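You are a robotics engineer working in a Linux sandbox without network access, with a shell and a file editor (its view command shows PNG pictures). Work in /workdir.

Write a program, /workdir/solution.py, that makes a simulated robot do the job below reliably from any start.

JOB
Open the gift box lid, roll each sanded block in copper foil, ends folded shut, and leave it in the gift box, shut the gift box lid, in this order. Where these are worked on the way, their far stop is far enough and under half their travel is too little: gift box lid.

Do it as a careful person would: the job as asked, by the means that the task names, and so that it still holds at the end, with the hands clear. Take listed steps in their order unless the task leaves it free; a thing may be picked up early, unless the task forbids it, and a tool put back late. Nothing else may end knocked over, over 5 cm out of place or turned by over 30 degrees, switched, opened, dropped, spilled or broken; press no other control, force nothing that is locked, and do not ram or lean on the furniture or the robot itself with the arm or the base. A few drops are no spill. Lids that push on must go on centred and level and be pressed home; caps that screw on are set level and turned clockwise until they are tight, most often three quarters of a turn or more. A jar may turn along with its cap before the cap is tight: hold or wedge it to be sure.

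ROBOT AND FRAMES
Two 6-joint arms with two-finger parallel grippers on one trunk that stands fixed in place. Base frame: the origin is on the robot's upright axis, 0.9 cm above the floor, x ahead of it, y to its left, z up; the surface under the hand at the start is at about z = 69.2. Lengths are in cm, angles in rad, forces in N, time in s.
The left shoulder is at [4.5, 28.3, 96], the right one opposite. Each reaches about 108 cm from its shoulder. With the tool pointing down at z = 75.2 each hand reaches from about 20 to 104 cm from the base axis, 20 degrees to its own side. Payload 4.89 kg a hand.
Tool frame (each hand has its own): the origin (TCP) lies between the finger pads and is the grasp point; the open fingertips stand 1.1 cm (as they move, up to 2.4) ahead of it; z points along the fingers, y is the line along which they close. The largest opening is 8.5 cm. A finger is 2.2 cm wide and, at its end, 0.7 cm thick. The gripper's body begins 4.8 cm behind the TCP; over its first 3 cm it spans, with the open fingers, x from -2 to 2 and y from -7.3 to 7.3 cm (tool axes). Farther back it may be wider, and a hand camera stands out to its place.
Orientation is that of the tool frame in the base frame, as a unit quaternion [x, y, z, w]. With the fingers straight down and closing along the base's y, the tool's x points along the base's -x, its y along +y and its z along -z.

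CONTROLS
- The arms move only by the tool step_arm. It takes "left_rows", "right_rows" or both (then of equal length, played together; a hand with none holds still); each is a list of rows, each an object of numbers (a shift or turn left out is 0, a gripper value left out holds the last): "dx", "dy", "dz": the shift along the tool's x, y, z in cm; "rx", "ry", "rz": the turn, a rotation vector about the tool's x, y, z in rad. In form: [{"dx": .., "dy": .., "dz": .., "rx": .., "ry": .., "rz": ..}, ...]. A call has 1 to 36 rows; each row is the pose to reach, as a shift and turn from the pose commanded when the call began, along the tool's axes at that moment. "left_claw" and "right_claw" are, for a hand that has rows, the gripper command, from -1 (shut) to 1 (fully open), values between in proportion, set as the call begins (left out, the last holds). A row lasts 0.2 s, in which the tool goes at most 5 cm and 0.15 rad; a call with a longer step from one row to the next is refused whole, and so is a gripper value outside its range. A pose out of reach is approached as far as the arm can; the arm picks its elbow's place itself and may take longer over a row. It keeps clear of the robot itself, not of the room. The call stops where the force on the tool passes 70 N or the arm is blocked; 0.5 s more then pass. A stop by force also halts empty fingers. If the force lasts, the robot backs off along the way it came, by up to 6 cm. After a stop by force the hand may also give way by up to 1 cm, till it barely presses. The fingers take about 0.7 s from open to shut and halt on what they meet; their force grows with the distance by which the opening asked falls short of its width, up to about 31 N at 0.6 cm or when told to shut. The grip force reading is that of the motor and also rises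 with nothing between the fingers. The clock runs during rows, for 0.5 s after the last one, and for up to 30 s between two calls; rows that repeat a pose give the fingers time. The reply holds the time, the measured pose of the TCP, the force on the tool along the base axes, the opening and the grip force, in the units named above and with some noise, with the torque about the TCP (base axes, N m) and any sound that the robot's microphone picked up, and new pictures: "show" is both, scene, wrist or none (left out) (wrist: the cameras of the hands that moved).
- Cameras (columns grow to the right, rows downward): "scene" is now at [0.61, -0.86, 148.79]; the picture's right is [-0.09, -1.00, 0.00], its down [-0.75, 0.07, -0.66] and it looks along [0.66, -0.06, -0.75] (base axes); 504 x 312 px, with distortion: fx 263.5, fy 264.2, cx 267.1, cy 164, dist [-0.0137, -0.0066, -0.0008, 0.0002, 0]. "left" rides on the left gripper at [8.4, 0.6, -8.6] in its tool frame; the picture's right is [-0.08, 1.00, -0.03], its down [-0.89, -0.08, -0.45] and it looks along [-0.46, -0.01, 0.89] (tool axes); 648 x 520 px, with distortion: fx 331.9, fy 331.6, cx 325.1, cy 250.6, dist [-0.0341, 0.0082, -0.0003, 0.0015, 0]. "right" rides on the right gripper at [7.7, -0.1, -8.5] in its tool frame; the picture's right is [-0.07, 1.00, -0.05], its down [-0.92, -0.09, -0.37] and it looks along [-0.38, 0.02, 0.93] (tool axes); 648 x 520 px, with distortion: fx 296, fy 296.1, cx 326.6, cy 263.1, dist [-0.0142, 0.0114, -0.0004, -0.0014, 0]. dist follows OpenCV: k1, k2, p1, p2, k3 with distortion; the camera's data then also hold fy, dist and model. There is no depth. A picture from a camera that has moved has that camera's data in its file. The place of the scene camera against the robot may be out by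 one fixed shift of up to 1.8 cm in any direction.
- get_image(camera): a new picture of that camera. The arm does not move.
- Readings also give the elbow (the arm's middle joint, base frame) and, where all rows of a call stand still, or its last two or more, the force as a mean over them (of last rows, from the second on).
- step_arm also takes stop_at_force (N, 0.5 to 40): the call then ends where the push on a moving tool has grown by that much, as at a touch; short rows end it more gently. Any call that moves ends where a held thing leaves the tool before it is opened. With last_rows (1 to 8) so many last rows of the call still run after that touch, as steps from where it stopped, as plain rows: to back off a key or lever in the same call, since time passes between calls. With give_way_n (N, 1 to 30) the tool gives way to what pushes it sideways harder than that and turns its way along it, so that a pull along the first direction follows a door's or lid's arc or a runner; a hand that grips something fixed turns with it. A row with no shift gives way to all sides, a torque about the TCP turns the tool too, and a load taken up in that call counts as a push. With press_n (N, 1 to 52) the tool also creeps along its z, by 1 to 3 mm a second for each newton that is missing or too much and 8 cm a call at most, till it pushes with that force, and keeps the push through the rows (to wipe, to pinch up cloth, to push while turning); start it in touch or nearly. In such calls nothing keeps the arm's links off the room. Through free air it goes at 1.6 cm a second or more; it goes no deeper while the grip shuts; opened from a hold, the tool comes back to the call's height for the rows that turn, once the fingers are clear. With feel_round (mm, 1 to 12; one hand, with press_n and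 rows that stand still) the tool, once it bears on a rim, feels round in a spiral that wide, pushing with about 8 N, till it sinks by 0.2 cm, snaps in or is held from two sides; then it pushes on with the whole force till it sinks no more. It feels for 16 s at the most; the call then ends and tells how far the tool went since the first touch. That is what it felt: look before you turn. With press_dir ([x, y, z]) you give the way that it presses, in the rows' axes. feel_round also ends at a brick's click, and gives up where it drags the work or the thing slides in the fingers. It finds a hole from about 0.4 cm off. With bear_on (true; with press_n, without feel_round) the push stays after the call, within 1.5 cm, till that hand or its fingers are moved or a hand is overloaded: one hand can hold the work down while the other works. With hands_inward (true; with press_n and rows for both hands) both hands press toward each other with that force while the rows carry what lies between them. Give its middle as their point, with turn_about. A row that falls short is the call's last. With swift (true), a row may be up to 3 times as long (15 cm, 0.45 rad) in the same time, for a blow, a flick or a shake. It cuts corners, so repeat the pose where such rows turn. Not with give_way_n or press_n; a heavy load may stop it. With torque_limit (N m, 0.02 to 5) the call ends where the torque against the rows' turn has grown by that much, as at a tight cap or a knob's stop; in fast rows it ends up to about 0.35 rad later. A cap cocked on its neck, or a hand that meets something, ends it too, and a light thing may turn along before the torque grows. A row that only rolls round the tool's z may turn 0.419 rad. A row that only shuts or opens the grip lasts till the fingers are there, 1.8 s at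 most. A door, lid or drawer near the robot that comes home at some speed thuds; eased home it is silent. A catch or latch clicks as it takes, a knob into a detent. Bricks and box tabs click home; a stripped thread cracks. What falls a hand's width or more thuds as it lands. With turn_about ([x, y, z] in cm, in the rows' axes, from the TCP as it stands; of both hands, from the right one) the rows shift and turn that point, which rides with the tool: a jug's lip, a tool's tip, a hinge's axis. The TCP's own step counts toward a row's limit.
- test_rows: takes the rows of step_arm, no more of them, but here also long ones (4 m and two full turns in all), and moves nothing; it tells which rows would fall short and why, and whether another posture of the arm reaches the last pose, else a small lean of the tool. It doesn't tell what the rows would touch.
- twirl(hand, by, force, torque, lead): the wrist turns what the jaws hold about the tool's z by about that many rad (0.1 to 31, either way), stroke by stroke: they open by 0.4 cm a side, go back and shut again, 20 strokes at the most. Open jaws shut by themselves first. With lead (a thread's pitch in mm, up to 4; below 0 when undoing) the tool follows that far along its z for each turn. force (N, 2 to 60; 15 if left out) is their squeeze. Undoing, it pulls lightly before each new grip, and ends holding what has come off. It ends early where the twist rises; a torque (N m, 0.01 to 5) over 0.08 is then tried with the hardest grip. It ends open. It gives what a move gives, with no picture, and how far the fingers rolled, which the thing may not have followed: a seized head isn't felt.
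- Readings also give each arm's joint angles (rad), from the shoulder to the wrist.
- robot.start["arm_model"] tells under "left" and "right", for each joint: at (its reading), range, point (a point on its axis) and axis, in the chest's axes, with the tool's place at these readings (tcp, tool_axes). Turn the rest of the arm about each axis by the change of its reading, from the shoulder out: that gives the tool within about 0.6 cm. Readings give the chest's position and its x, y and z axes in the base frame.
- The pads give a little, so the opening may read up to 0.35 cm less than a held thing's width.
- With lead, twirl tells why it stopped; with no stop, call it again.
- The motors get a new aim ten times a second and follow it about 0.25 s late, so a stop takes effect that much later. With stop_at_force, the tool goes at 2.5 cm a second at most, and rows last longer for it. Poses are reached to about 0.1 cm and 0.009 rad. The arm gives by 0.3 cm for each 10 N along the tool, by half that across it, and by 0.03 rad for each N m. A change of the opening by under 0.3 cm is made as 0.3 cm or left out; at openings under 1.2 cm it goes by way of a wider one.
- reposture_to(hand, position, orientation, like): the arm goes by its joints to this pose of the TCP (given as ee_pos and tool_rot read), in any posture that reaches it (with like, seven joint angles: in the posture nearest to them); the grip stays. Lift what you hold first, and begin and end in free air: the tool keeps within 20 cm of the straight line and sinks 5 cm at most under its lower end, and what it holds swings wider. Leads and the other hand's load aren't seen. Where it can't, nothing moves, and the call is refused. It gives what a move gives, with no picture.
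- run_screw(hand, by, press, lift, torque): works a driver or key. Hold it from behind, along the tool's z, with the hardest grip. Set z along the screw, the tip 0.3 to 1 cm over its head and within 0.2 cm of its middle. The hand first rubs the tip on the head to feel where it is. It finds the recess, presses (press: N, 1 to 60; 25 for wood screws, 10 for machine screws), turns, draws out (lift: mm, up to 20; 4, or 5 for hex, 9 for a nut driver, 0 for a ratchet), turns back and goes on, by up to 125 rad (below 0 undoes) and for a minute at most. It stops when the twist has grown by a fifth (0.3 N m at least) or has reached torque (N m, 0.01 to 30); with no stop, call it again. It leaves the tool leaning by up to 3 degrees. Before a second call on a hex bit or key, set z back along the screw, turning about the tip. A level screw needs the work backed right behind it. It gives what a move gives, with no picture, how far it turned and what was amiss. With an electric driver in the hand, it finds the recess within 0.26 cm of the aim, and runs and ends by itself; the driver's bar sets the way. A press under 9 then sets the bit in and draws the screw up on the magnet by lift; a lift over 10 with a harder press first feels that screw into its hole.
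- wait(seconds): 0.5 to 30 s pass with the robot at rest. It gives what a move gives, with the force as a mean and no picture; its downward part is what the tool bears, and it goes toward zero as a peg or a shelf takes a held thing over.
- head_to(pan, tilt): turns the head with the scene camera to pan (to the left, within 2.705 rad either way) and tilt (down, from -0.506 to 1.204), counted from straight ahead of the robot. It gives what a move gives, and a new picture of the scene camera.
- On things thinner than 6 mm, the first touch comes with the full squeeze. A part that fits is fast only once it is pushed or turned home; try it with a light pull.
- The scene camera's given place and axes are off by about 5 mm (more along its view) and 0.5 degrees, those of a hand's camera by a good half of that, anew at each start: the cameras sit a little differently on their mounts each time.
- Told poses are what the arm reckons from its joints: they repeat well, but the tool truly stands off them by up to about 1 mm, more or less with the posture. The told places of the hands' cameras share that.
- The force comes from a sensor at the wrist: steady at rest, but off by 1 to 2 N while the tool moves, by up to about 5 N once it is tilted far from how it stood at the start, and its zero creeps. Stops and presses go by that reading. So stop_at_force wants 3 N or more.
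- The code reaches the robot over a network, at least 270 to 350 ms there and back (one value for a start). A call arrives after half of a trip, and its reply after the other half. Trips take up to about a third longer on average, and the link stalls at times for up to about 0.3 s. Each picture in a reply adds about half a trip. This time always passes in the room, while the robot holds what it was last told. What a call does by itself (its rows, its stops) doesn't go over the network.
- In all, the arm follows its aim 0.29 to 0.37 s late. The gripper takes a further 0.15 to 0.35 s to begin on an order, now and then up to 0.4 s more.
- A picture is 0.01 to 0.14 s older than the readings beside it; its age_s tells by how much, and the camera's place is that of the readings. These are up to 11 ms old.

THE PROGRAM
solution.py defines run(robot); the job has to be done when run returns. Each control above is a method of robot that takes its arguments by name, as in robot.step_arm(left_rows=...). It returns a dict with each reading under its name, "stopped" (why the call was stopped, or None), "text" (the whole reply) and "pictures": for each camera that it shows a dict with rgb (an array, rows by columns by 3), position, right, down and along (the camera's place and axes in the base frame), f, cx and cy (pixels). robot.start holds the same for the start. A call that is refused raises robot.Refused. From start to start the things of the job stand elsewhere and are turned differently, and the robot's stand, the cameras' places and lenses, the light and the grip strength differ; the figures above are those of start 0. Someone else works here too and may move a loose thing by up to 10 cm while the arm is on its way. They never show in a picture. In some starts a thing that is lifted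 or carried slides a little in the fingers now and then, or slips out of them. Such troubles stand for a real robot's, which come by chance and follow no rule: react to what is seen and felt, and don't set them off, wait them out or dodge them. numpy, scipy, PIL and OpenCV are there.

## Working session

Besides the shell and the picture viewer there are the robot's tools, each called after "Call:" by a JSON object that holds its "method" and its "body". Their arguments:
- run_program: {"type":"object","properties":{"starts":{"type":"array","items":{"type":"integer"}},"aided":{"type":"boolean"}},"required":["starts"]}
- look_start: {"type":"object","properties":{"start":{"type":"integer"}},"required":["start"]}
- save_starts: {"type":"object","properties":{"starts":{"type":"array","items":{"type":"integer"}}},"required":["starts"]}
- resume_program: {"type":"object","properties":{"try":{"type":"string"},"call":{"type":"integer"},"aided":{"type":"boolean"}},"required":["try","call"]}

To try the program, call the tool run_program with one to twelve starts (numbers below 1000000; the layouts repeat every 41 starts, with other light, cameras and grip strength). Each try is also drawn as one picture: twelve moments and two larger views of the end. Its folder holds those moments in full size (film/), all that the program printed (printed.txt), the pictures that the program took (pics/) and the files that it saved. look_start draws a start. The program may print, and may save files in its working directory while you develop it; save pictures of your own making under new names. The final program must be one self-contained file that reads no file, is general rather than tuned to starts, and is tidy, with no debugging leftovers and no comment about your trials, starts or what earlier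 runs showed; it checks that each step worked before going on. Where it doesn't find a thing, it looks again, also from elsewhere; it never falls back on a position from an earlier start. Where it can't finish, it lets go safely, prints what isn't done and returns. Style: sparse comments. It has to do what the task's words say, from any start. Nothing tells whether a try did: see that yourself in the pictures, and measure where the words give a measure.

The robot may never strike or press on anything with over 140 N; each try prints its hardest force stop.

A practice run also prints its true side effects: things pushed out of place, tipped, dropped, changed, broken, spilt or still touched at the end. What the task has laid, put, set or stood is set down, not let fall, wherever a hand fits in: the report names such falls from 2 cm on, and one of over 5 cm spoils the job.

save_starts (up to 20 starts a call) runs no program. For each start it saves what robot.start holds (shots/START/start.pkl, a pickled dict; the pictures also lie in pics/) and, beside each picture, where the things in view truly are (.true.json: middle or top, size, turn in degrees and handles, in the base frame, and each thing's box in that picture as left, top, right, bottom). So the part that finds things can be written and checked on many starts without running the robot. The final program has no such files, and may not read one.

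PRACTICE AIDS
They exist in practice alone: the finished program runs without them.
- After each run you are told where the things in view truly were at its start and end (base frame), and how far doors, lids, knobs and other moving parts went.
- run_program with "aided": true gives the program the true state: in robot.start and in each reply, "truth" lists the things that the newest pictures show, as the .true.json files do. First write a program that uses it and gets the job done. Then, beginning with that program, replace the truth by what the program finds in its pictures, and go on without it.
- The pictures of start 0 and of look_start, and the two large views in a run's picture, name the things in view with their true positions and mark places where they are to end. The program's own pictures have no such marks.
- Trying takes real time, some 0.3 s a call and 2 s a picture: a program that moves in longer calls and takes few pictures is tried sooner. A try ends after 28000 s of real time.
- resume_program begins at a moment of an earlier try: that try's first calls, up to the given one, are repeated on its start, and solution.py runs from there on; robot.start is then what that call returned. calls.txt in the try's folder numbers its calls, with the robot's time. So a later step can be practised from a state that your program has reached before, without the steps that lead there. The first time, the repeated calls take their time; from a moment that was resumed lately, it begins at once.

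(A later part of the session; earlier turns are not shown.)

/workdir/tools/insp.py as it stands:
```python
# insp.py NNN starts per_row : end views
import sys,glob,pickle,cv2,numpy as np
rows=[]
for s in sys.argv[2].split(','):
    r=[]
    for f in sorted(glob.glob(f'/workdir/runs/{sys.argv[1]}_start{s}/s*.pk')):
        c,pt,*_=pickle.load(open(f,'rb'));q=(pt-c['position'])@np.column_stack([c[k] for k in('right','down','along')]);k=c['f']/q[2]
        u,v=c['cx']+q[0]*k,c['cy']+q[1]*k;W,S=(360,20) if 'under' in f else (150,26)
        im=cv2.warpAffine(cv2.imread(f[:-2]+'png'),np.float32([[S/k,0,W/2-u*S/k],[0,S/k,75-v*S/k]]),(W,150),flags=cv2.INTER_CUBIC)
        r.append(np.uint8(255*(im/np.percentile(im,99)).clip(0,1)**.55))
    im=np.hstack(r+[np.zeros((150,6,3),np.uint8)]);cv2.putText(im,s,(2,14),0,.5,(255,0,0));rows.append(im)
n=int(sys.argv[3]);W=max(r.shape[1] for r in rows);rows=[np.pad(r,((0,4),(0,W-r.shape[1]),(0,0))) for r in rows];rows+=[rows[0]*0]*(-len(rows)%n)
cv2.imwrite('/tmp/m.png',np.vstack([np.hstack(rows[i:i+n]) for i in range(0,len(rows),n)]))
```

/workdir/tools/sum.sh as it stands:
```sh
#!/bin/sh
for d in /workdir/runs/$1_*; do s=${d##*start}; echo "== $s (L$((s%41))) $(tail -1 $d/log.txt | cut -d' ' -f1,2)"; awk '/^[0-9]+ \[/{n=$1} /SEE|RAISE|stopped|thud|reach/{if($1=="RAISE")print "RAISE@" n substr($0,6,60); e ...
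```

Call:
{"method": "run_program", "body": {"starts": [9,3105,10,50,12,29,91,30,34,132,71,5], "aided": true}}

```text
start 9: the program ran to its end; ended at 337 s after 135 calls; force stops 0; side effects: none; picture: runs/074_start9/film.png
truly, at the start (base frame, cm): gift box lid middle [75.5, 20.4, 75.9], turned to -0.0 degrees (shut 0.0, open 175.0); gift box top [75.6, 20.4, 70.8], turned -68.0 degrees; copper foil sheet middle [54.2, 21.9, 70.6], its own corners [[44.2, 29.7, 70.8], [47.6, 11.0, 70.8], [64.3, 14.1, 70.8], [60.9, 32.8, 70.8]], 100% lying open; copper foil sheet middle [58.4, -0.7, 70.6], its own corners [[48.3, 7.1, 70.8], [51.7, -11.6, 70.8], [68.4, -8.6, 70.8], [65.0, 10.1, 70.8]], 100% lying open; sanded block middle [53.8, 35.5, 71.5], turned -3.0 degrees; sanded block middle [77.7, -3.5, 71.5], turned 34.0 degrees; gift box middle [75.4, 20.3, 72.9], turned -68.0 degrees
truly, at the end (base frame, cm): gift box lid middle [75.5, 20.4, 75.9], turned to -0.0 degrees (shut 0.0, open 175.0); gift box top [75.6, 20.4, 70.8], turned -68.0 degrees; copper foil sheet middle [54.2, 21.9, 70.6], its own corners [[44.2, 29.7, 70.8], [47.6, 11.0, 70.8], [64.3, 14.1, 70.8], [60.9, 32.8, 70.8]], 100% lying open; copper foil sheet middle [55.7, -1.5, 71.6], its own corners [[55.2, 5.2, 70.9], [57.7, -7.5, 70.9], [58.0, -8.1, 70.6], [54.8, 5.6, 70.7]], 16% lying open; sanded block middle [53.8, 35.5, 71.5], turned -3.0 degrees; gift box middle [75.4, 20.3, 72.9], turned -68.0 degrees
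truly, parts that move: gift box lid turns from 0 (shut) to 175 (open) degrees: -0 at the start, -0 to -0 on the way, -0 at the end

start 3105: the program ran to its end; ended at 377 s after 149 calls; force stops 0; side effects: none; picture: runs/074_start3105/film.png
truly, at the start (base frame, cm): gift box lid middle [88.7, 9.2, 74.7], turned to -0.0 degrees (shut 0.0, open 175.0); gift box top [88.7, 9.3, 69.6], turned -16.0 degrees; copper foil sheet middle [67.3, 8.4, 69.4], its own corners [[59.7, 18.6, 69.6], [58.0, -0.4, 69.6], [74.9, -1.8, 69.6], [76.6, 17.1, 69.6]], 100% lying open; copper foil sheet middle [65.4, -14.5, 69.4], its own corners [[57.8, -4.3, 69.6], [56.1, -23.3, 69.6], [73.0, -24.7, 69.6], [74.7, -5.8, 69.6]], 100% lying open; sanded block middle [83.1, 23.0, 70.2], turned 172.0 degrees; sanded block middle [83.3, -24.1, 70.2], turned -48.0 degrees
truly, at the end (base frame, cm): gift box lid middle [86.7, 5.2, 74.7], turned to -0.0 degrees (shut 0.0, open 175.0); gift box top [86.8, 5.2, 69.6], turned -90.0 degrees; copper foil sheet middle [59.3, 9.3, 70.4], its own corners [[61.7, 15.2, 70.0], [58.2, 2.5, 69.9], [59.2, 1.7, 69.3], [60.5, 16.9, 69.8]], 17% lying open; copper foil sheet middle [65.4, -14.5, 69.4], its own corners [[57.8, -4.3, 69.6], [56.1, -23.3, 69.6], [73.0, -24.7, 69.6], [74.7, -5.8, 69.6]], 100% lying open; sanded block middle [83.3, -24.1, 70.2], turned -48.0 degrees; gift box middle [86.6, 5.2, 71.7], turned -90.0 degrees
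truly, parts that move: gift box lid turns from 0 (shut) to 175 (open) degrees: -0 at the start, -0 to -0 on the way, -0 at the end

start 10: the program ran to its end; ended at 330 s after 134 calls; force stops 0; side effects: none; picture: runs/074_start10/film.png
truly, at the start (base frame, cm): gift box lid middle [72.3, 15.7, 75.1], turned to -0.0 degrees (shut 0.0, open 175.0); gift box top [72.4, 15.7, 70.0], turned -115.0 degrees; copper foil sheet middle [47.3, 26.9, 69.8], its own corners [[36.7, 34.0, 70.0], [41.5, 15.6, 70.0], [57.9, 19.8, 70.0], [53.2, 38.2, 70.0]], 100% lying open; copper foil sheet middle [53.1, 4.6, 69.8], its own corners [[42.5, 11.7, 70.0], [47.2, -6.7, 70.0], [63.7, -2.5, 70.0], [59.0, 15.9, 70.0]], 100% lying open; sanded block middle [73.1, 31.2, 70.6], turned 11.0 degrees; sanded block middle [69.7, -6.7, 70.6], turned 39.0 degrees; gift box middle [72.2, 15.8, 72.1], turned -115.0 degrees
truly, at the end (base frame, cm): gift box lid middle [73.5, 16.1, 75.1], turned to -0.0 degrees (shut 0.0, open 175.0); gift box top [73.6, 16.1, 70.0], turned -113.0 degrees; copper foil sheet middle [47.3, 26.9, 69.8], its own corners [[36.7, 34.0, 70.0], [41.5, 15.6, 70.0], [57.9, 19.8, 70.0], [53.2, 38.2, 70.0]], 100% lying open; copper foil sheet middle [50.5, 4.2, 70.7], its own corners [[49.9, 10.3, 70.1], [53.3, -2.2, 70.1], [53.0, -3.1, 69.8], [48.7, 12.0, 69.9]], 16% lying open; sanded block middle [73.1, 31.2, 70.6], turned 11.0 degrees; gift box middle [73.4, 16.2, 72.1], turned -113.0 degrees
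truly, parts that move: gift box lid turns from 0 (shut) to 175 (open) degrees: -0 at the start, -0 to -0 on the way, -0 at the end

start 50: the program ran to its end; ended at 325 s after 137 calls; force stops 0; side effects: none; picture: runs/074_start50/film.png
truly, at the start (base frame, cm): gift box lid middle [75.5, 20.4, 75.9], turned to -0.0 degrees (shut 0.0, open 175.0); gift box top [75.6, 20.4, 70.8], turned -68.0 degrees; copper foil sheet middle [54.2, 21.9, 70.6], its own corners [[44.2, 29.7, 70.8], [47.6, 11.0, 70.8], [64.3, 14.1, 70.8], [60.9, 32.8, 70.8]], 100% lying open; copper foil sheet middle [58.4, -0.7, 70.6], its own corners [[48.3, 7.1, 70.8], [51.7, -11.6, 70.8], [68.4, -8.6, 70.8], [65.0, 10.1, 70.8]], 100% lying open; sanded block middle [53.8, 35.5, 71.5], turned -3.0 degrees; sanded block middle [77.7, -3.5, 71.5], turned 34.0 degrees
truly, at the end (base frame, cm): gift box lid middle [75.5, 20.4, 75.9], turned to -0.0 degrees (shut 0.0, open 175.0); gift box top [75.6, 20.4, 70.8], turned -68.0 degrees; copper foil sheet middle [54.2, 21.9, 70.6], its own corners [[44.2, 29.7, 70.8], [47.6, 11.0, 70.8], [64.3, 14.1, 70.8], [60.9, 32.8, 70.8]], 100% lying open; copper foil sheet middle [55.9, -1.3, 71.6], its own corners [[54.7, 5.7, 71.3], [57.9, -7.4, 71.6], [57.9, -8.6, 70.6], [54.4, 6.7, 70.6]], 17% lying open; sanded block middle [53.8, 35.5, 71.5], turned -3.0 degrees; gift box middle [75.4, 20.3, 72.9], turned -68.0 degrees
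truly, parts that move: gift box lid turns from 0 (shut) to 175 (open) degrees: -0 at the start, -0 to -0 on the way, -0 at the end

start 12: the program ran to its end; ended at 335 s after 138 calls; force stops 0; side effects: none; picture: runs/074_start12/film.png
truly, at the start (base frame, cm): gift box lid middle [72.8, 9.7, 75.7], turned to -0.0 degrees (shut 0.0, open 175.0); gift box top [72.9, 9.6, 70.7], turned -96.0 degrees; copper foil sheet middle [51.3, 19.0, 70.4], its own corners [[41.6, 27.2, 70.7], [44.2, 8.4, 70.7], [61.0, 10.7, 70.7], [58.4, 29.5, 70.7]], 100% lying open; copper foil sheet middle [54.4, -3.8, 70.4], its own corners [[44.8, 4.5, 70.7], [47.3, -14.4, 70.7], [64.1, -12.1, 70.7], [61.6, 6.7, 70.7]], 100% lying open; sanded block middle [58.2, 38.9, 71.3], turned -159.0 degrees; sanded block middle [76.4, -12.3, 71.3], turned -163.0 degrees
truly, at the end (base frame, cm): gift box lid middle [72.8, 9.7, 75.7], turned to -0.0 degrees (shut 0.0, open 175.0); gift box top [72.9, 9.7, 70.7], turned -96.0 degrees; copper foil sheet middle [51.3, 19.0, 70.4], its own corners [[41.6, 27.2, 70.7], [44.2, 8.4, 70.7], [61.0, 10.7, 70.7], [58.4, 29.5, 70.7]], 100% lying open; copper foil sheet middle [51.9, -3.8, 71.3], its own corners [[50.8, 3.2, 71.9], [51.3, -10.1, 70.6], [53.2, -11.3, 70.5], [50.9, 3.0, 73.0]], 17% lying open; sanded block middle [58.2, 38.9, 71.3], turned -159.0 degrees; sanded block middle [52.1, -4.2, 71.5], turned -82.0 degrees; gift box middle [72.7, 9.7, 72.7], turned -96.0 degrees
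truly, parts that move: gift box lid turns from 0 (shut) to 175 (open) degrees: -0 at the start, -0 to -0 on the way, -0 at the end

start 29: the program ran to its end; ended at 362 s after 144 calls; force stops 0; side effects: none; picture: runs/074_start29/film.png
truly, at the start (base frame, cm): gift box lid middle [92.6, -26.0, 76.0], turned to -0.0 degrees (shut 0.0, open 175.0); gift box top [92.7, -26.0, 70.9], turned -36.0 degrees; copper foil sheet middle [68.3, -8.7, 70.6], its own corners [[62.2, 2.5, 70.9], [57.9, -16.0, 70.9], [74.4, -19.8, 70.9], [78.8, -1.3, 70.9]], 100% lying open; copper foil sheet middle [63.1, -31.1, 70.6], its own corners [[57.0, -19.9, 70.9], [52.7, -38.4, 70.9], [69.2, -42.3, 70.9], [73.6, -23.8, 70.9]], 100% lying open; sanded block middle [73.2, 8.9, 71.5], turned 1.0 degrees; sanded block middle [84.6, -46.4, 71.5], turned -51.0 degrees
truly, at the end (base frame, cm): gift box lid middle [86.7, -20.0, 76.0], turned to -0.0 degrees (shut 0.0, open 175.0); gift box top [86.8, -20.0, 70.9], turned -90.0 degrees; copper foil sheet middle [60.4, -6.9, 71.6], its own corners [[61.9, -0.5, 71.6], [59.5, -13.2, 72.3], [58.7, -13.4, 71.2], [62.3, 0.7, 70.6]], 16% lying open; copper foil sheet middle [63.1, -31.1, 70.6], its own corners [[57.0, -19.9, 70.9], [52.7, -38.4, 70.9], [69.2, -42.3, 70.9], [73.6, -23.8, 70.9]], 100% lying open; sanded block middle [60.8, -6.9, 71.7], turned 77.0 degrees; sanded block middle [84.6, -46.4, 71.5], turned -51.0 degrees; gift box middle [86.6, -20.0, 72.9], turned -90.0 degrees
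truly, parts that move: gift box lid turns from 0 (shut) to 175 (open) degrees: -0 at the start, -0 to -0 on the way, -0 at the end

start 91: the program ran to its end; ended at 350 s after 141 calls; force stops 0; side effects: none; picture: runs/074_start91/film.png
truly, at the start (base frame, cm): gift box lid middle [75.5, 20.4, 75.9], turned to -0.0 degrees (shut 0.0, open 175.0); gift box top [75.6, 20.4, 70.8], turned -68.0 degrees; copper foil sheet middle [54.2, 21.9, 70.6], its own corners [[44.2, 29.7, 70.8], [47.6, 11.0, 70.8], [64.3, 14.1, 70.8], [60.9, 32.8, 70.8]], 100% lying open; copper foil sheet middle [58.4, -0.7, 70.6], its own corners [[48.3, 7.1, 70.8], [51.7, -11.6, 70.8], [68.4, -8.6, 70.8], [65.0, 10.1, 70.8]], 100% lying open; sanded block middle [53.8, 35.5, 71.5], turned -3.0 degrees; sanded block middle [77.7, -3.5, 71.5], turned 34.0 degrees
truly, at the end (base frame, cm): gift box lid middle [75.5, 20.4, 75.9], turned to -0.0 degrees (shut 0.0, open 175.0); copper foil sheet middle [54.2, 21.9, 70.6], its own corners [[44.2, 29.7, 70.8], [47.6, 11.0, 70.8], [64.3, 14.1, 70.8], [60.9, 32.8, 70.8]], 100% lying open; copper foil sheet middle [55.8, -1.5, 71.6], its own corners [[54.9, 5.6, 71.9], [57.9, -7.3, 70.8], [57.3, -9.2, 70.6], [54.7, 6.2, 70.6]], 16% lying open; sanded block middle [53.8, 35.5, 71.5], turned -3.0 degrees; gift box middle [75.4, 20.3, 72.9], turned -68.0 degrees
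truly, parts that move: gift box lid turns from 0 (shut) to 175 (open) degrees: -0 at the start, -0 to -0 on the way, -0 at the end

start 30: the program ran to its end; ended at 376 s after 153 calls; force stops 0; side effects: none; picture: runs/074_start30/film.png
truly, at the start (base frame, cm): gift box lid middle [88.7, 9.2, 74.7], turned to -0.0 degrees (shut 0.0, open 175.0); gift box top [88.7, 9.3, 69.6], turned -16.0 degrees; copper foil sheet middle [67.3, 8.4, 69.4], its own corners [[59.7, 18.6, 69.6], [58.0, -0.4, 69.6], [74.9, -1.8, 69.6], [76.6, 17.1, 69.6]], 100% lying open; copper foil sheet middle [65.4, -14.5, 69.4], its own corners [[57.8, -4.3, 69.6], [56.1, -23.3, 69.6], [73.0, -24.7, 69.6], [74.7, -5.8, 69.6]], 100% lying open; sanded block middle [83.1, 23.0, 70.2], turned 172.0 degrees; sanded block middle [83.3, -24.1, 70.2], turned -48.0 degrees
truly, at the end (base frame, cm): gift box lid middle [86.5, 5.3, 74.7], turned to -0.0 degrees (shut 0.0, open 175.0); gift box top [86.6, 5.3, 69.6], turned -89.0 degrees; copper foil sheet middle [59.1, 9.3, 70.3], its own corners [[61.2, 15.6, 69.7], [59.4, 2.6, 70.0], [58.8, 2.1, 69.6], [59.7, 16.7, 69.7]], 17% lying open; copper foil sheet middle [65.4, -14.5, 69.4], its own corners [[57.8, -4.3, 69.6], [56.1, -23.3, 69.6], [73.0, -24.7, 69.6], [74.7, -5.8, 69.6]], 100% lying open; sanded block middle [83.3, -24.1, 70.2], turned -48.0 degrees; gift box middle [86.4, 5.3, 71.7], turned -89.0 degrees
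truly, parts that move: gift box lid turns from 0 (shut) to 175 (open) degrees: -0 at the start, -0 to -0 on the way, -0 at the end

start 34: the program ran to its end; ended at 375 s after 153 calls; force stops 0; side effects: none; picture: runs/074_start34/film.png
truly, at the start (base frame, cm): gift box lid middle [87.4, -6.6, 75.0], turned to -0.0 degrees (shut 0.0, open 175.0); gift box top [87.5, -6.5, 69.9], turned -8.0 degrees; copper foil sheet middle [66.9, 5.2, 69.7], its own corners [[58.8, 15.1, 69.9], [58.1, -3.9, 69.9], [75.0, -4.6, 69.9], [75.7, 14.4, 69.9]], 100% lying open; copper foil sheet middle [66.1, -17.7, 69.7], its own corners [[58.0, -7.9, 69.9], [57.2, -26.9, 69.9], [74.2, -27.6, 69.9], [74.9, -8.6, 69.9]], 100% lying open; sanded block middle [78.8, 21.1, 70.5], turned -147.0 degrees; sanded block middle [83.0, -16.5, 70.5], turned 165.0 degrees
truly, at the end (base frame, cm): gift box lid middle [87.3, 1.4, 75.0], turned to -0.0 degrees (shut 0.0, open 175.0); gift box top [87.4, 1.4, 69.9], turned -91.0 degrees; copper foil sheet middle [60.1, 5.6, 70.5], its own corners [[61.5, 12.0, 69.9], [60.2, -0.8, 69.9], [60.1, -2.2, 70.1], [60.2, 13.7, 69.8]], 16% lying open; copper foil sheet middle [66.1, -17.7, 69.7], its own corners [[58.0, -7.9, 69.9], [57.2, -26.9, 69.9], [74.2, -27.6, 69.9], [74.9, -8.6, 69.9]], 100% lying open; sanded block middle [83.0, -16.5, 70.5], turned 165.0 degrees; gift box middle [87.2, 1.4, 72.0], turned -91.0 degrees
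truly, parts that move: gift box lid turns from 0 (shut) to 175 (open) degrees: -0 at the start, -0 to -0 on the way, -0 at the end

start 132: the program ran to its end; ended at 362 s after 146 calls; force stops 0; side effects: none; picture: runs/074_start132/film.png
truly, at the start (base frame, cm): gift box lid middle [75.5, 20.4, 75.9], turned to -0.0 degrees (shut 0.0, open 175.0); gift box top [75.6, 20.4, 70.8], turned -68.0 degrees; copper foil sheet middle [54.2, 21.9, 70.6], its own corners [[44.2, 29.7, 70.8], [47.6, 11.0, 70.8], [64.3, 14.1, 70.8], [60.9, 32.8, 70.8]], 100% lying open; copper foil sheet middle [58.4, -0.7, 70.6], its own corners [[48.3, 7.1, 70.8], [51.7, -11.6, 70.8], [68.4, -8.6, 70.8], [65.0, 10.1, 70.8]], 100% lying open; sanded block middle [53.8, 35.5, 71.5], turned -3.0 degrees; sanded block middle [77.7, -3.5, 71.5], turned 34.0 degrees; gift box middle [75.4, 20.3, 72.9], turned -68.0 degrees
truly, at the end (base frame, cm): gift box lid middle [75.5, 20.4, 75.9], turned to -0.0 degrees (shut 0.0, open 175.0); copper foil sheet middle [54.2, 21.9, 70.6], its own corners [[44.2, 29.7, 70.8], [47.6, 11.0, 70.8], [64.3, 14.1, 70.8], [60.9, 32.8, 70.8]], 100% lying open; copper foil sheet middle [55.7, -1.0, 71.5], its own corners [[54.1, 5.2, 72.1], [57.1, -7.4, 71.1], [57.0, -7.6, 70.6], [54.4, 6.5, 71.2]], 17% lying open; sanded block middle [53.8, 35.5, 71.5], turned -3.0 degrees; gift box middle [75.4, 20.3, 72.9], turned -68.0 degrees
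truly, parts that move: gift box lid turns from 0 (shut) to 175 (open) degrees: -0 at the start, -0 to -0 on the way, -0 at the end

start 71: the program ran to its end; ended at 368 s after 162 calls; force stops 0; side effects: none; picture: runs/074_start71/film.png
truly, at the start (base frame, cm): gift box lid middle [88.7, 9.3, 74.7], turned to -0.0 degrees (shut 0.0, open 175.0); gift box top [88.7, 9.4, 69.6], turned -16.0 degrees; copper foil sheet middle [67.3, 8.4, 69.4], its own corners [[59.7, 18.6, 69.6], [58.0, -0.4, 69.6], [74.9, -1.8, 69.6], [76.6, 17.1, 69.6]], 100% lying open; copper foil sheet middle [65.4, -14.5, 69.4], its own corners [[57.8, -4.3, 69.6], [56.1, -23.3, 69.6], [73.0, -24.7, 69.6], [74.7, -5.8, 69.6]], 100% lying open; sanded block middle [83.1, 23.0, 70.2], turned 172.0 degrees; sanded block middle [83.3, -24.1, 70.2], turned -48.0 degrees
truly, at the end (base frame, cm): gift box lid middle [86.6, 5.3, 74.7], turned to -0.0 degrees (shut 0.0, open 175.0); gift box top [86.7, 5.3, 69.6], turned -91.0 degrees; copper foil sheet middle [59.1, 9.5, 70.4], its own corners [[60.4, 15.5, 70.6], [59.2, 2.5, 70.5], [59.4, 2.1, 69.3], [60.0, 16.7, 69.3]], 16% lying open; copper foil sheet middle [65.4, -14.5, 69.4], its own corners [[57.8, -4.3, 69.6], [56.1, -23.3, 69.6], [73.0, -24.7, 69.6], [74.7, -5.8, 69.6]], 100% lying open; sanded block middle [83.3, -24.1, 70.2], turned -48.0 degrees; gift box middle [86.5, 5.3, 71.7], turned -91.0 degrees
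truly, parts that move: gift box lid turns from 0 (shut) to 175 (open) degrees: -0 at the start, -0 to -0 on the way, -0 at the end

start 5: the program ran to its end; ended at 413 s after 159 calls; force stops 0; side effects: none; picture: runs/074_start5/film.png
truly, at the start (base frame, cm): gift box lid middle [91.1, 21.0, 76.1], turned to -0.0 degrees (shut 0.0, open 175.0); gift box top [91.1, 20.9, 71.0], turned -176.0 degrees; copper foil sheet middle [64.3, 30.6, 70.8], its own corners [[54.5, 38.7, 71.0], [57.4, 19.9, 71.0], [74.1, 22.5, 71.0], [71.2, 41.3, 71.0]], 100% lying open; copper foil sheet middle [67.8, 7.9, 70.8], its own corners [[58.0, 16.0, 71.0], [60.9, -2.8, 71.0], [77.7, -0.2, 71.0], [74.8, 18.5, 71.0]], 100% lying open; sanded block middle [90.8, 49.2, 71.6], turned -150.0 degrees; sanded block middle [83.1, -4.8, 71.6], turned 87.0 degrees
truly, at the end (base frame, cm): gift box lid middle [86.9, 15.0, 76.1], turned to -0.0 degrees (shut 0.0, open 175.0); gift box top [87.0, 15.0, 71.0], turned -89.0 degrees; copper foil sheet middle [64.3, 30.6, 70.8], its own corners [[54.5, 38.7, 71.0], [57.4, 19.9, 71.0], [74.1, 22.5, 71.0], [71.2, 41.3, 71.0]], 100% lying open; copper foil sheet middle [59.9, 6.9, 71.8], its own corners [[59.4, 14.6, 73.0], [61.2, 0.4, 72.2], [62.0, 0.0, 70.8], [59.7, 15.0, 70.9]], 16% lying open; sanded block middle [90.8, 49.2, 71.6], turned -150.0 degrees; gift box middle [86.8, 15.0, 73.1], turned -89.0 degrees
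truly, parts that move: gift box lid turns from 0 (shut) to 175 (open) degrees: -0 at the start, -0 to -0 on the way, -0 at the end
```

```bash
cd /workdir && python3 tools/insp.py 074 9,3105,10,50,12,29,91,30,34,132,71,5 3 && for s in 9 3105 10 50 12 29 91 30 34 132 71 5; do echo $s $(grep -h 'SEE bare\|RAISE' runs/074_start$s/log.txt | sed 's/SEE bare//'); done
```

```text
9 l 0.01 l 0.0 r 0.01 r 0.0
3105 l 0.0 l 0.0 r 0.0 r 0.03
10 l 0.0 l 0.0 r 0.03 r 0.01
50 l 0.07 l 0.05 r 0.02 r 0.0
12 l 0.08 l 0.07 r 0.0 r 0.0
29 l 0.0 l 0.0 r 0.01 r 0.0
91 l 0.0 l 0.0 r 0.0 r 0.0
30 l 0.0 l 0.0 r 0.06 r 0.04
34 l 0.01 l 0.0 r 0.01 r 0.01
132 l 0.0 l 0.0 r 0.01 r 0.01
71 l 0.01 l 0.0 r 0.0 r 0.0
5 l 0.0 l 0.0 r 0.02 r 0.1
```

View /tmp/m.png

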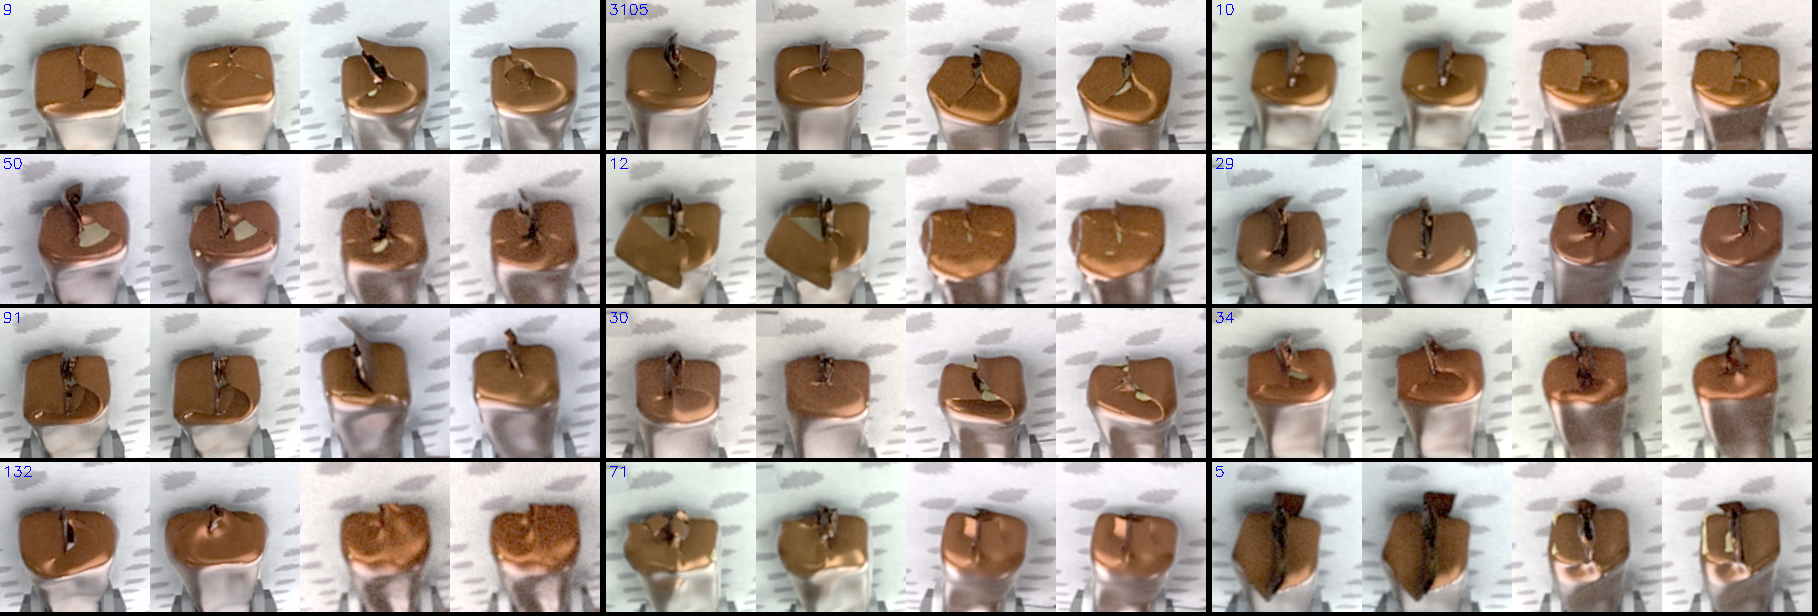

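```bash
cd /workdir; ls runs | grep 073 | tr '\n' ' '; cat dev/t_inspect.py; python3 tools/insp.py 073 $(ls runs | grep 073 | sed 's/.*start//' | tr '\n' ',' | sed 's/,$//') 4
```

```text
073_start3089 073_start3096 073_start3101 073_start3103 073_start3105 073_start9 def inspect(rig,parcel):
    R_=rig.robot;arm=rig.nearer(parcel.pose.p);obs=rig.other(arm);s=arm.side
    if not pick_up(arm,parcel.pose*across_grip(parcel.size[0],s),parcel.size[0]): return
    C=np.array([58,4*s,rig.table+24])
    def pic(tag,pt):
        r=snap(R_,obs.name,tag);c=r['pictures'][obs.name];log('SEE',tag,sum(b['centre'][2]>rig.table+8 for b in truth(r,'sanded block')))
        pickle.dump(({k:x for k,x in c.items() if k!='rgb'},pt),open(f's{SN[0]:02d}_{tag}.pk','wb'))
    def watch(pt,R,d=14): return Pose(pt-R@(np.array([8,0,-8.5])+d*np.array([-.42,0,.91])),R)
    H=Pose(C,leaning(s,.9));end=C+H.R[:,2]*1.7-H.R[:,0]*6.2
    O=watch(end,aim((0,s,-.45),UP))
    obs.travel(O.back(12),24,grip=WIDE);arm.move(*arm.route(H,24));obs.move(O,2);pic('end',end)
    obs.move(O.back(7));H2=H*level((0,0,0),np.pi);Hm=Pose(C,aim(H.R[:,2],-X))
    arm.move(Hm,H2);obs.move(O,2);pic('end',end);obs.move(O.back(10))
    U=Pose(C,aim((0,-s,-.15),-X));mid=C+U.R[:,2]*2.5
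    arm.move(Hm,U);obs.move(watch(mid,aim((0,s,-.05),UP),17),2);pic('under',mid)
def _run(robot):
    rig=Rig(robot);eye=Eye(rig)
    sheets,blocks,box=eye.survey();jobs=wrap_order(rig,sheets,blocks,eye.top)
    place=work_place(rig,box.pose,jobs,eye.top)
    if box.distance(place.p)>3:
        carry_box(rig,box.pose,level(place.p,box.pose.yaw+wrapped(place.yaw-box.pose.yaw,np.pi)));box=eye.find_box(place)
    sheet,block,_=jobs[0]
    parcel=roll_in(rig,eye,sheet,block,np.vstack([t.outline() for t in(box,*jobs[1][:2])]))
    shut_ends(rig,eye,parcel,loose_parcels(box,0));inspect(rig,parcel)
```

View /tmp/m.png

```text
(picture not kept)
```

```bash
cd /workdir && ls runs/073_start9 runs/073_start3105 | grep -i 'end\|tube\|flap' | grep png | tr '\n' ' '; python3 - <<'E'
import glob,cv2,numpy as np
r=[]
for s in (9,3105):
    fs=sorted(glob.glob(f'/workdir/runs/073_start{s}/s*_end.png'))[:1]+sorted(glob.glob(f'/workdir/runs/073_start{s}/s*_tube.png'))
    r.append(np.hstack([cv2.resize(cv2.imread(f)[110:410,150:500],(420,360)) for f in fs[:3]]))
cv2.imwrite('/tmp/m.png',np.vstack(r))
E
grep -n 'fold_end\|shut_end' runs/073_start9/log.txt | cut -c1-120; echo; grep -n 'wipe\|pinch\|press\|fold_end' runs/074_start9/log.txt | cut -c1-120 | head -12
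```

```text
s18_flap.png s19_tube.png s20_tube.png s21_flap.png s22_flap.png s23_end.png s16_flap.png s17_tube.png s18_tube.png s19_flap.png s20_flap.png s21_end.png 87:74 [213] shut_end R17 p[56.94 -6.73 77.52] f[1 1 0] w5.59 g0
88:75 [216] shut_end R10 p[56.47 -3.99 73.37] f[1 0 0] w5.59 g0
90:77 [221] fold_end L10 p[54.45 6.61 76.36] f[0 -0 1] w0.49 g0
91:78 [224] fold_end L7 p[54.48 6.65 73.33] f[0 -0 2] w0.49 g0
92:79 [225] fold_end L3 p[53.92 9.94 74.16] f[0 -1 1] w0.49 g0
93:80 [227] fold_end L1 p[53.91 9.94 74.15] f[0 -1 0] w7.45 g0
94:81 [229] fold_end L5 p[54.36 7.28 72.11] f[-0 0 0] w7.45 g0
95:82 [231] fold_end L4 p[54.36 7.29 73.05] f[0 0 -0] w2.32 g0
96:83 [233] fold_end L1 p[54.37 7.28 73.08] f[0 0 0] w0.43 g0 stopped in row 1 (left hand): the held thing left the tool
97:84 [234] fold_end L1 p[54.38 7.28 73.08] f[0 0 0] w0.43 g0
98:85 [235] fold_end L1 p[54.38 7.28 73.08] f[0 -0 0] w0.43 g0
99:86 [237] fold_end L3 p[53.97 9.49 73.23] f[0 -1 1] w0.68 g0
100:87 [240] fold_end L7 p[54.52 6.53 73.07] f[0 -0 0] w0.68 g0 touch7
101:88 [242] fold_end L5 p[54.05 9.08 80.04] f[-0 -0 0] w0.68 g0
102:89 [244] shut_end R6 p[57.27 -8.59 80.04] f[1 0 -1] w4.43 g0
103:90 [248] shut_end L12 p[54.9 4.39 77.57] f[1 0 0] w5.56 g0 R12 p[57.28 -22.04 83.66] f[0 -0 0] w4.43 g0
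104:91 [251] shut_end L11 p[55.39 1.57 73.38] f[0 0 1] w5.56 g0
106:93 [256] fold_end R6 p[57.38 -9.03 76.29] f[0 0 0] w0.51 g0
107:94 [258] fold_end R7 p[57.31 -9.05 73.44] f[0 -1 4] w0.51 g0
108:95 [259] fold_end R3 p[57.94 -12.36 74.11] f[0 0 -0] w0.51 g0
109:96 [262] fold_end R1 p[57.94 -12.41 74.1 ] f[0 0 -0] w7.56 g0
110:97 [264] fold_end R5 p[57.46 -9.72 72.08] f[0 -1 -0] w7.56 g0
111:98 [266] fold_end R4 p[57.49 -9.71 73.02] f[0 -0 -0] w2.35 g0
112:99 [268] fold_end R1 p[57.45 -9.72 73.03] f[-0 -0 -0] w0.19 g4
113:100 [270] fold_end R3 p[57.87 -12.01 73.22] f[0 -0 0] w0.65 g0
114:101 [272] fold_end R7 p[57.28 -8.78 73.15] f[1 -4 0] w0.65 g0
115:102 [274] fold_end R5 p[57.78 -11.59 79.95] f[0 -0 -0] w0.65 g0
116:103 [277] shut_end L6 p[54.55 6.06 79.98] f[1 0 -0] w4.43 g0
140:    shut_ends(rig,eye,parcel,loose_parcels(box,0));inspect(rig,parcel)

90:77 [219] wipe L9 p[54.48 6.62 76.72] f[0 0 1] w0.49 g0
91:78 [222] wipe L7 p[54.59 6.54 74.07] f[-0 -0 4] w0.49 g0 touch7
92:79 [223] wipe L3 p[53.72 9.98 74.1 ] f[0 -1 0] w0.49 g0
93:80 [226] pinch L1 p[53.73 9.97 74.12] f[-0 -1 -0] w7.53 g0
94:81 [228] pinch L5 p[54.25 7.28 72.01] f[-0 -0 0] w7.53 g0
95:82 [229] pinch L4 p[54.16 7.32 72.97] f[0 -0 0] w2.32 g1
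96:83 [232] pinch L1 p[54.18 7.3 72.93] f[0 -0 0] w0.43 g0 stopped in row 1 (left hand): the held thing left the tool; t
97:84 [233] pinch L1 p[54.32 7.21 73.04] f[0 -0 0] w0.43 g0
98:85 [234] pinch L1 p[54.33 7.22 73.04] f[0 -0 0] w0.43 g0
99:86 [236] pinch L3 p[53.95 9.48 73.25] f[0 -1 1] w0.68 g0
100:87 [238] fold_end L7 p[54.54 6.23 73.12] f[-1 5 1] w0.68 g0
101:88 [240] fold_end L3 p[53.95 9.53 74.4 ] f[-0 -1 0] w0.68 g0
```

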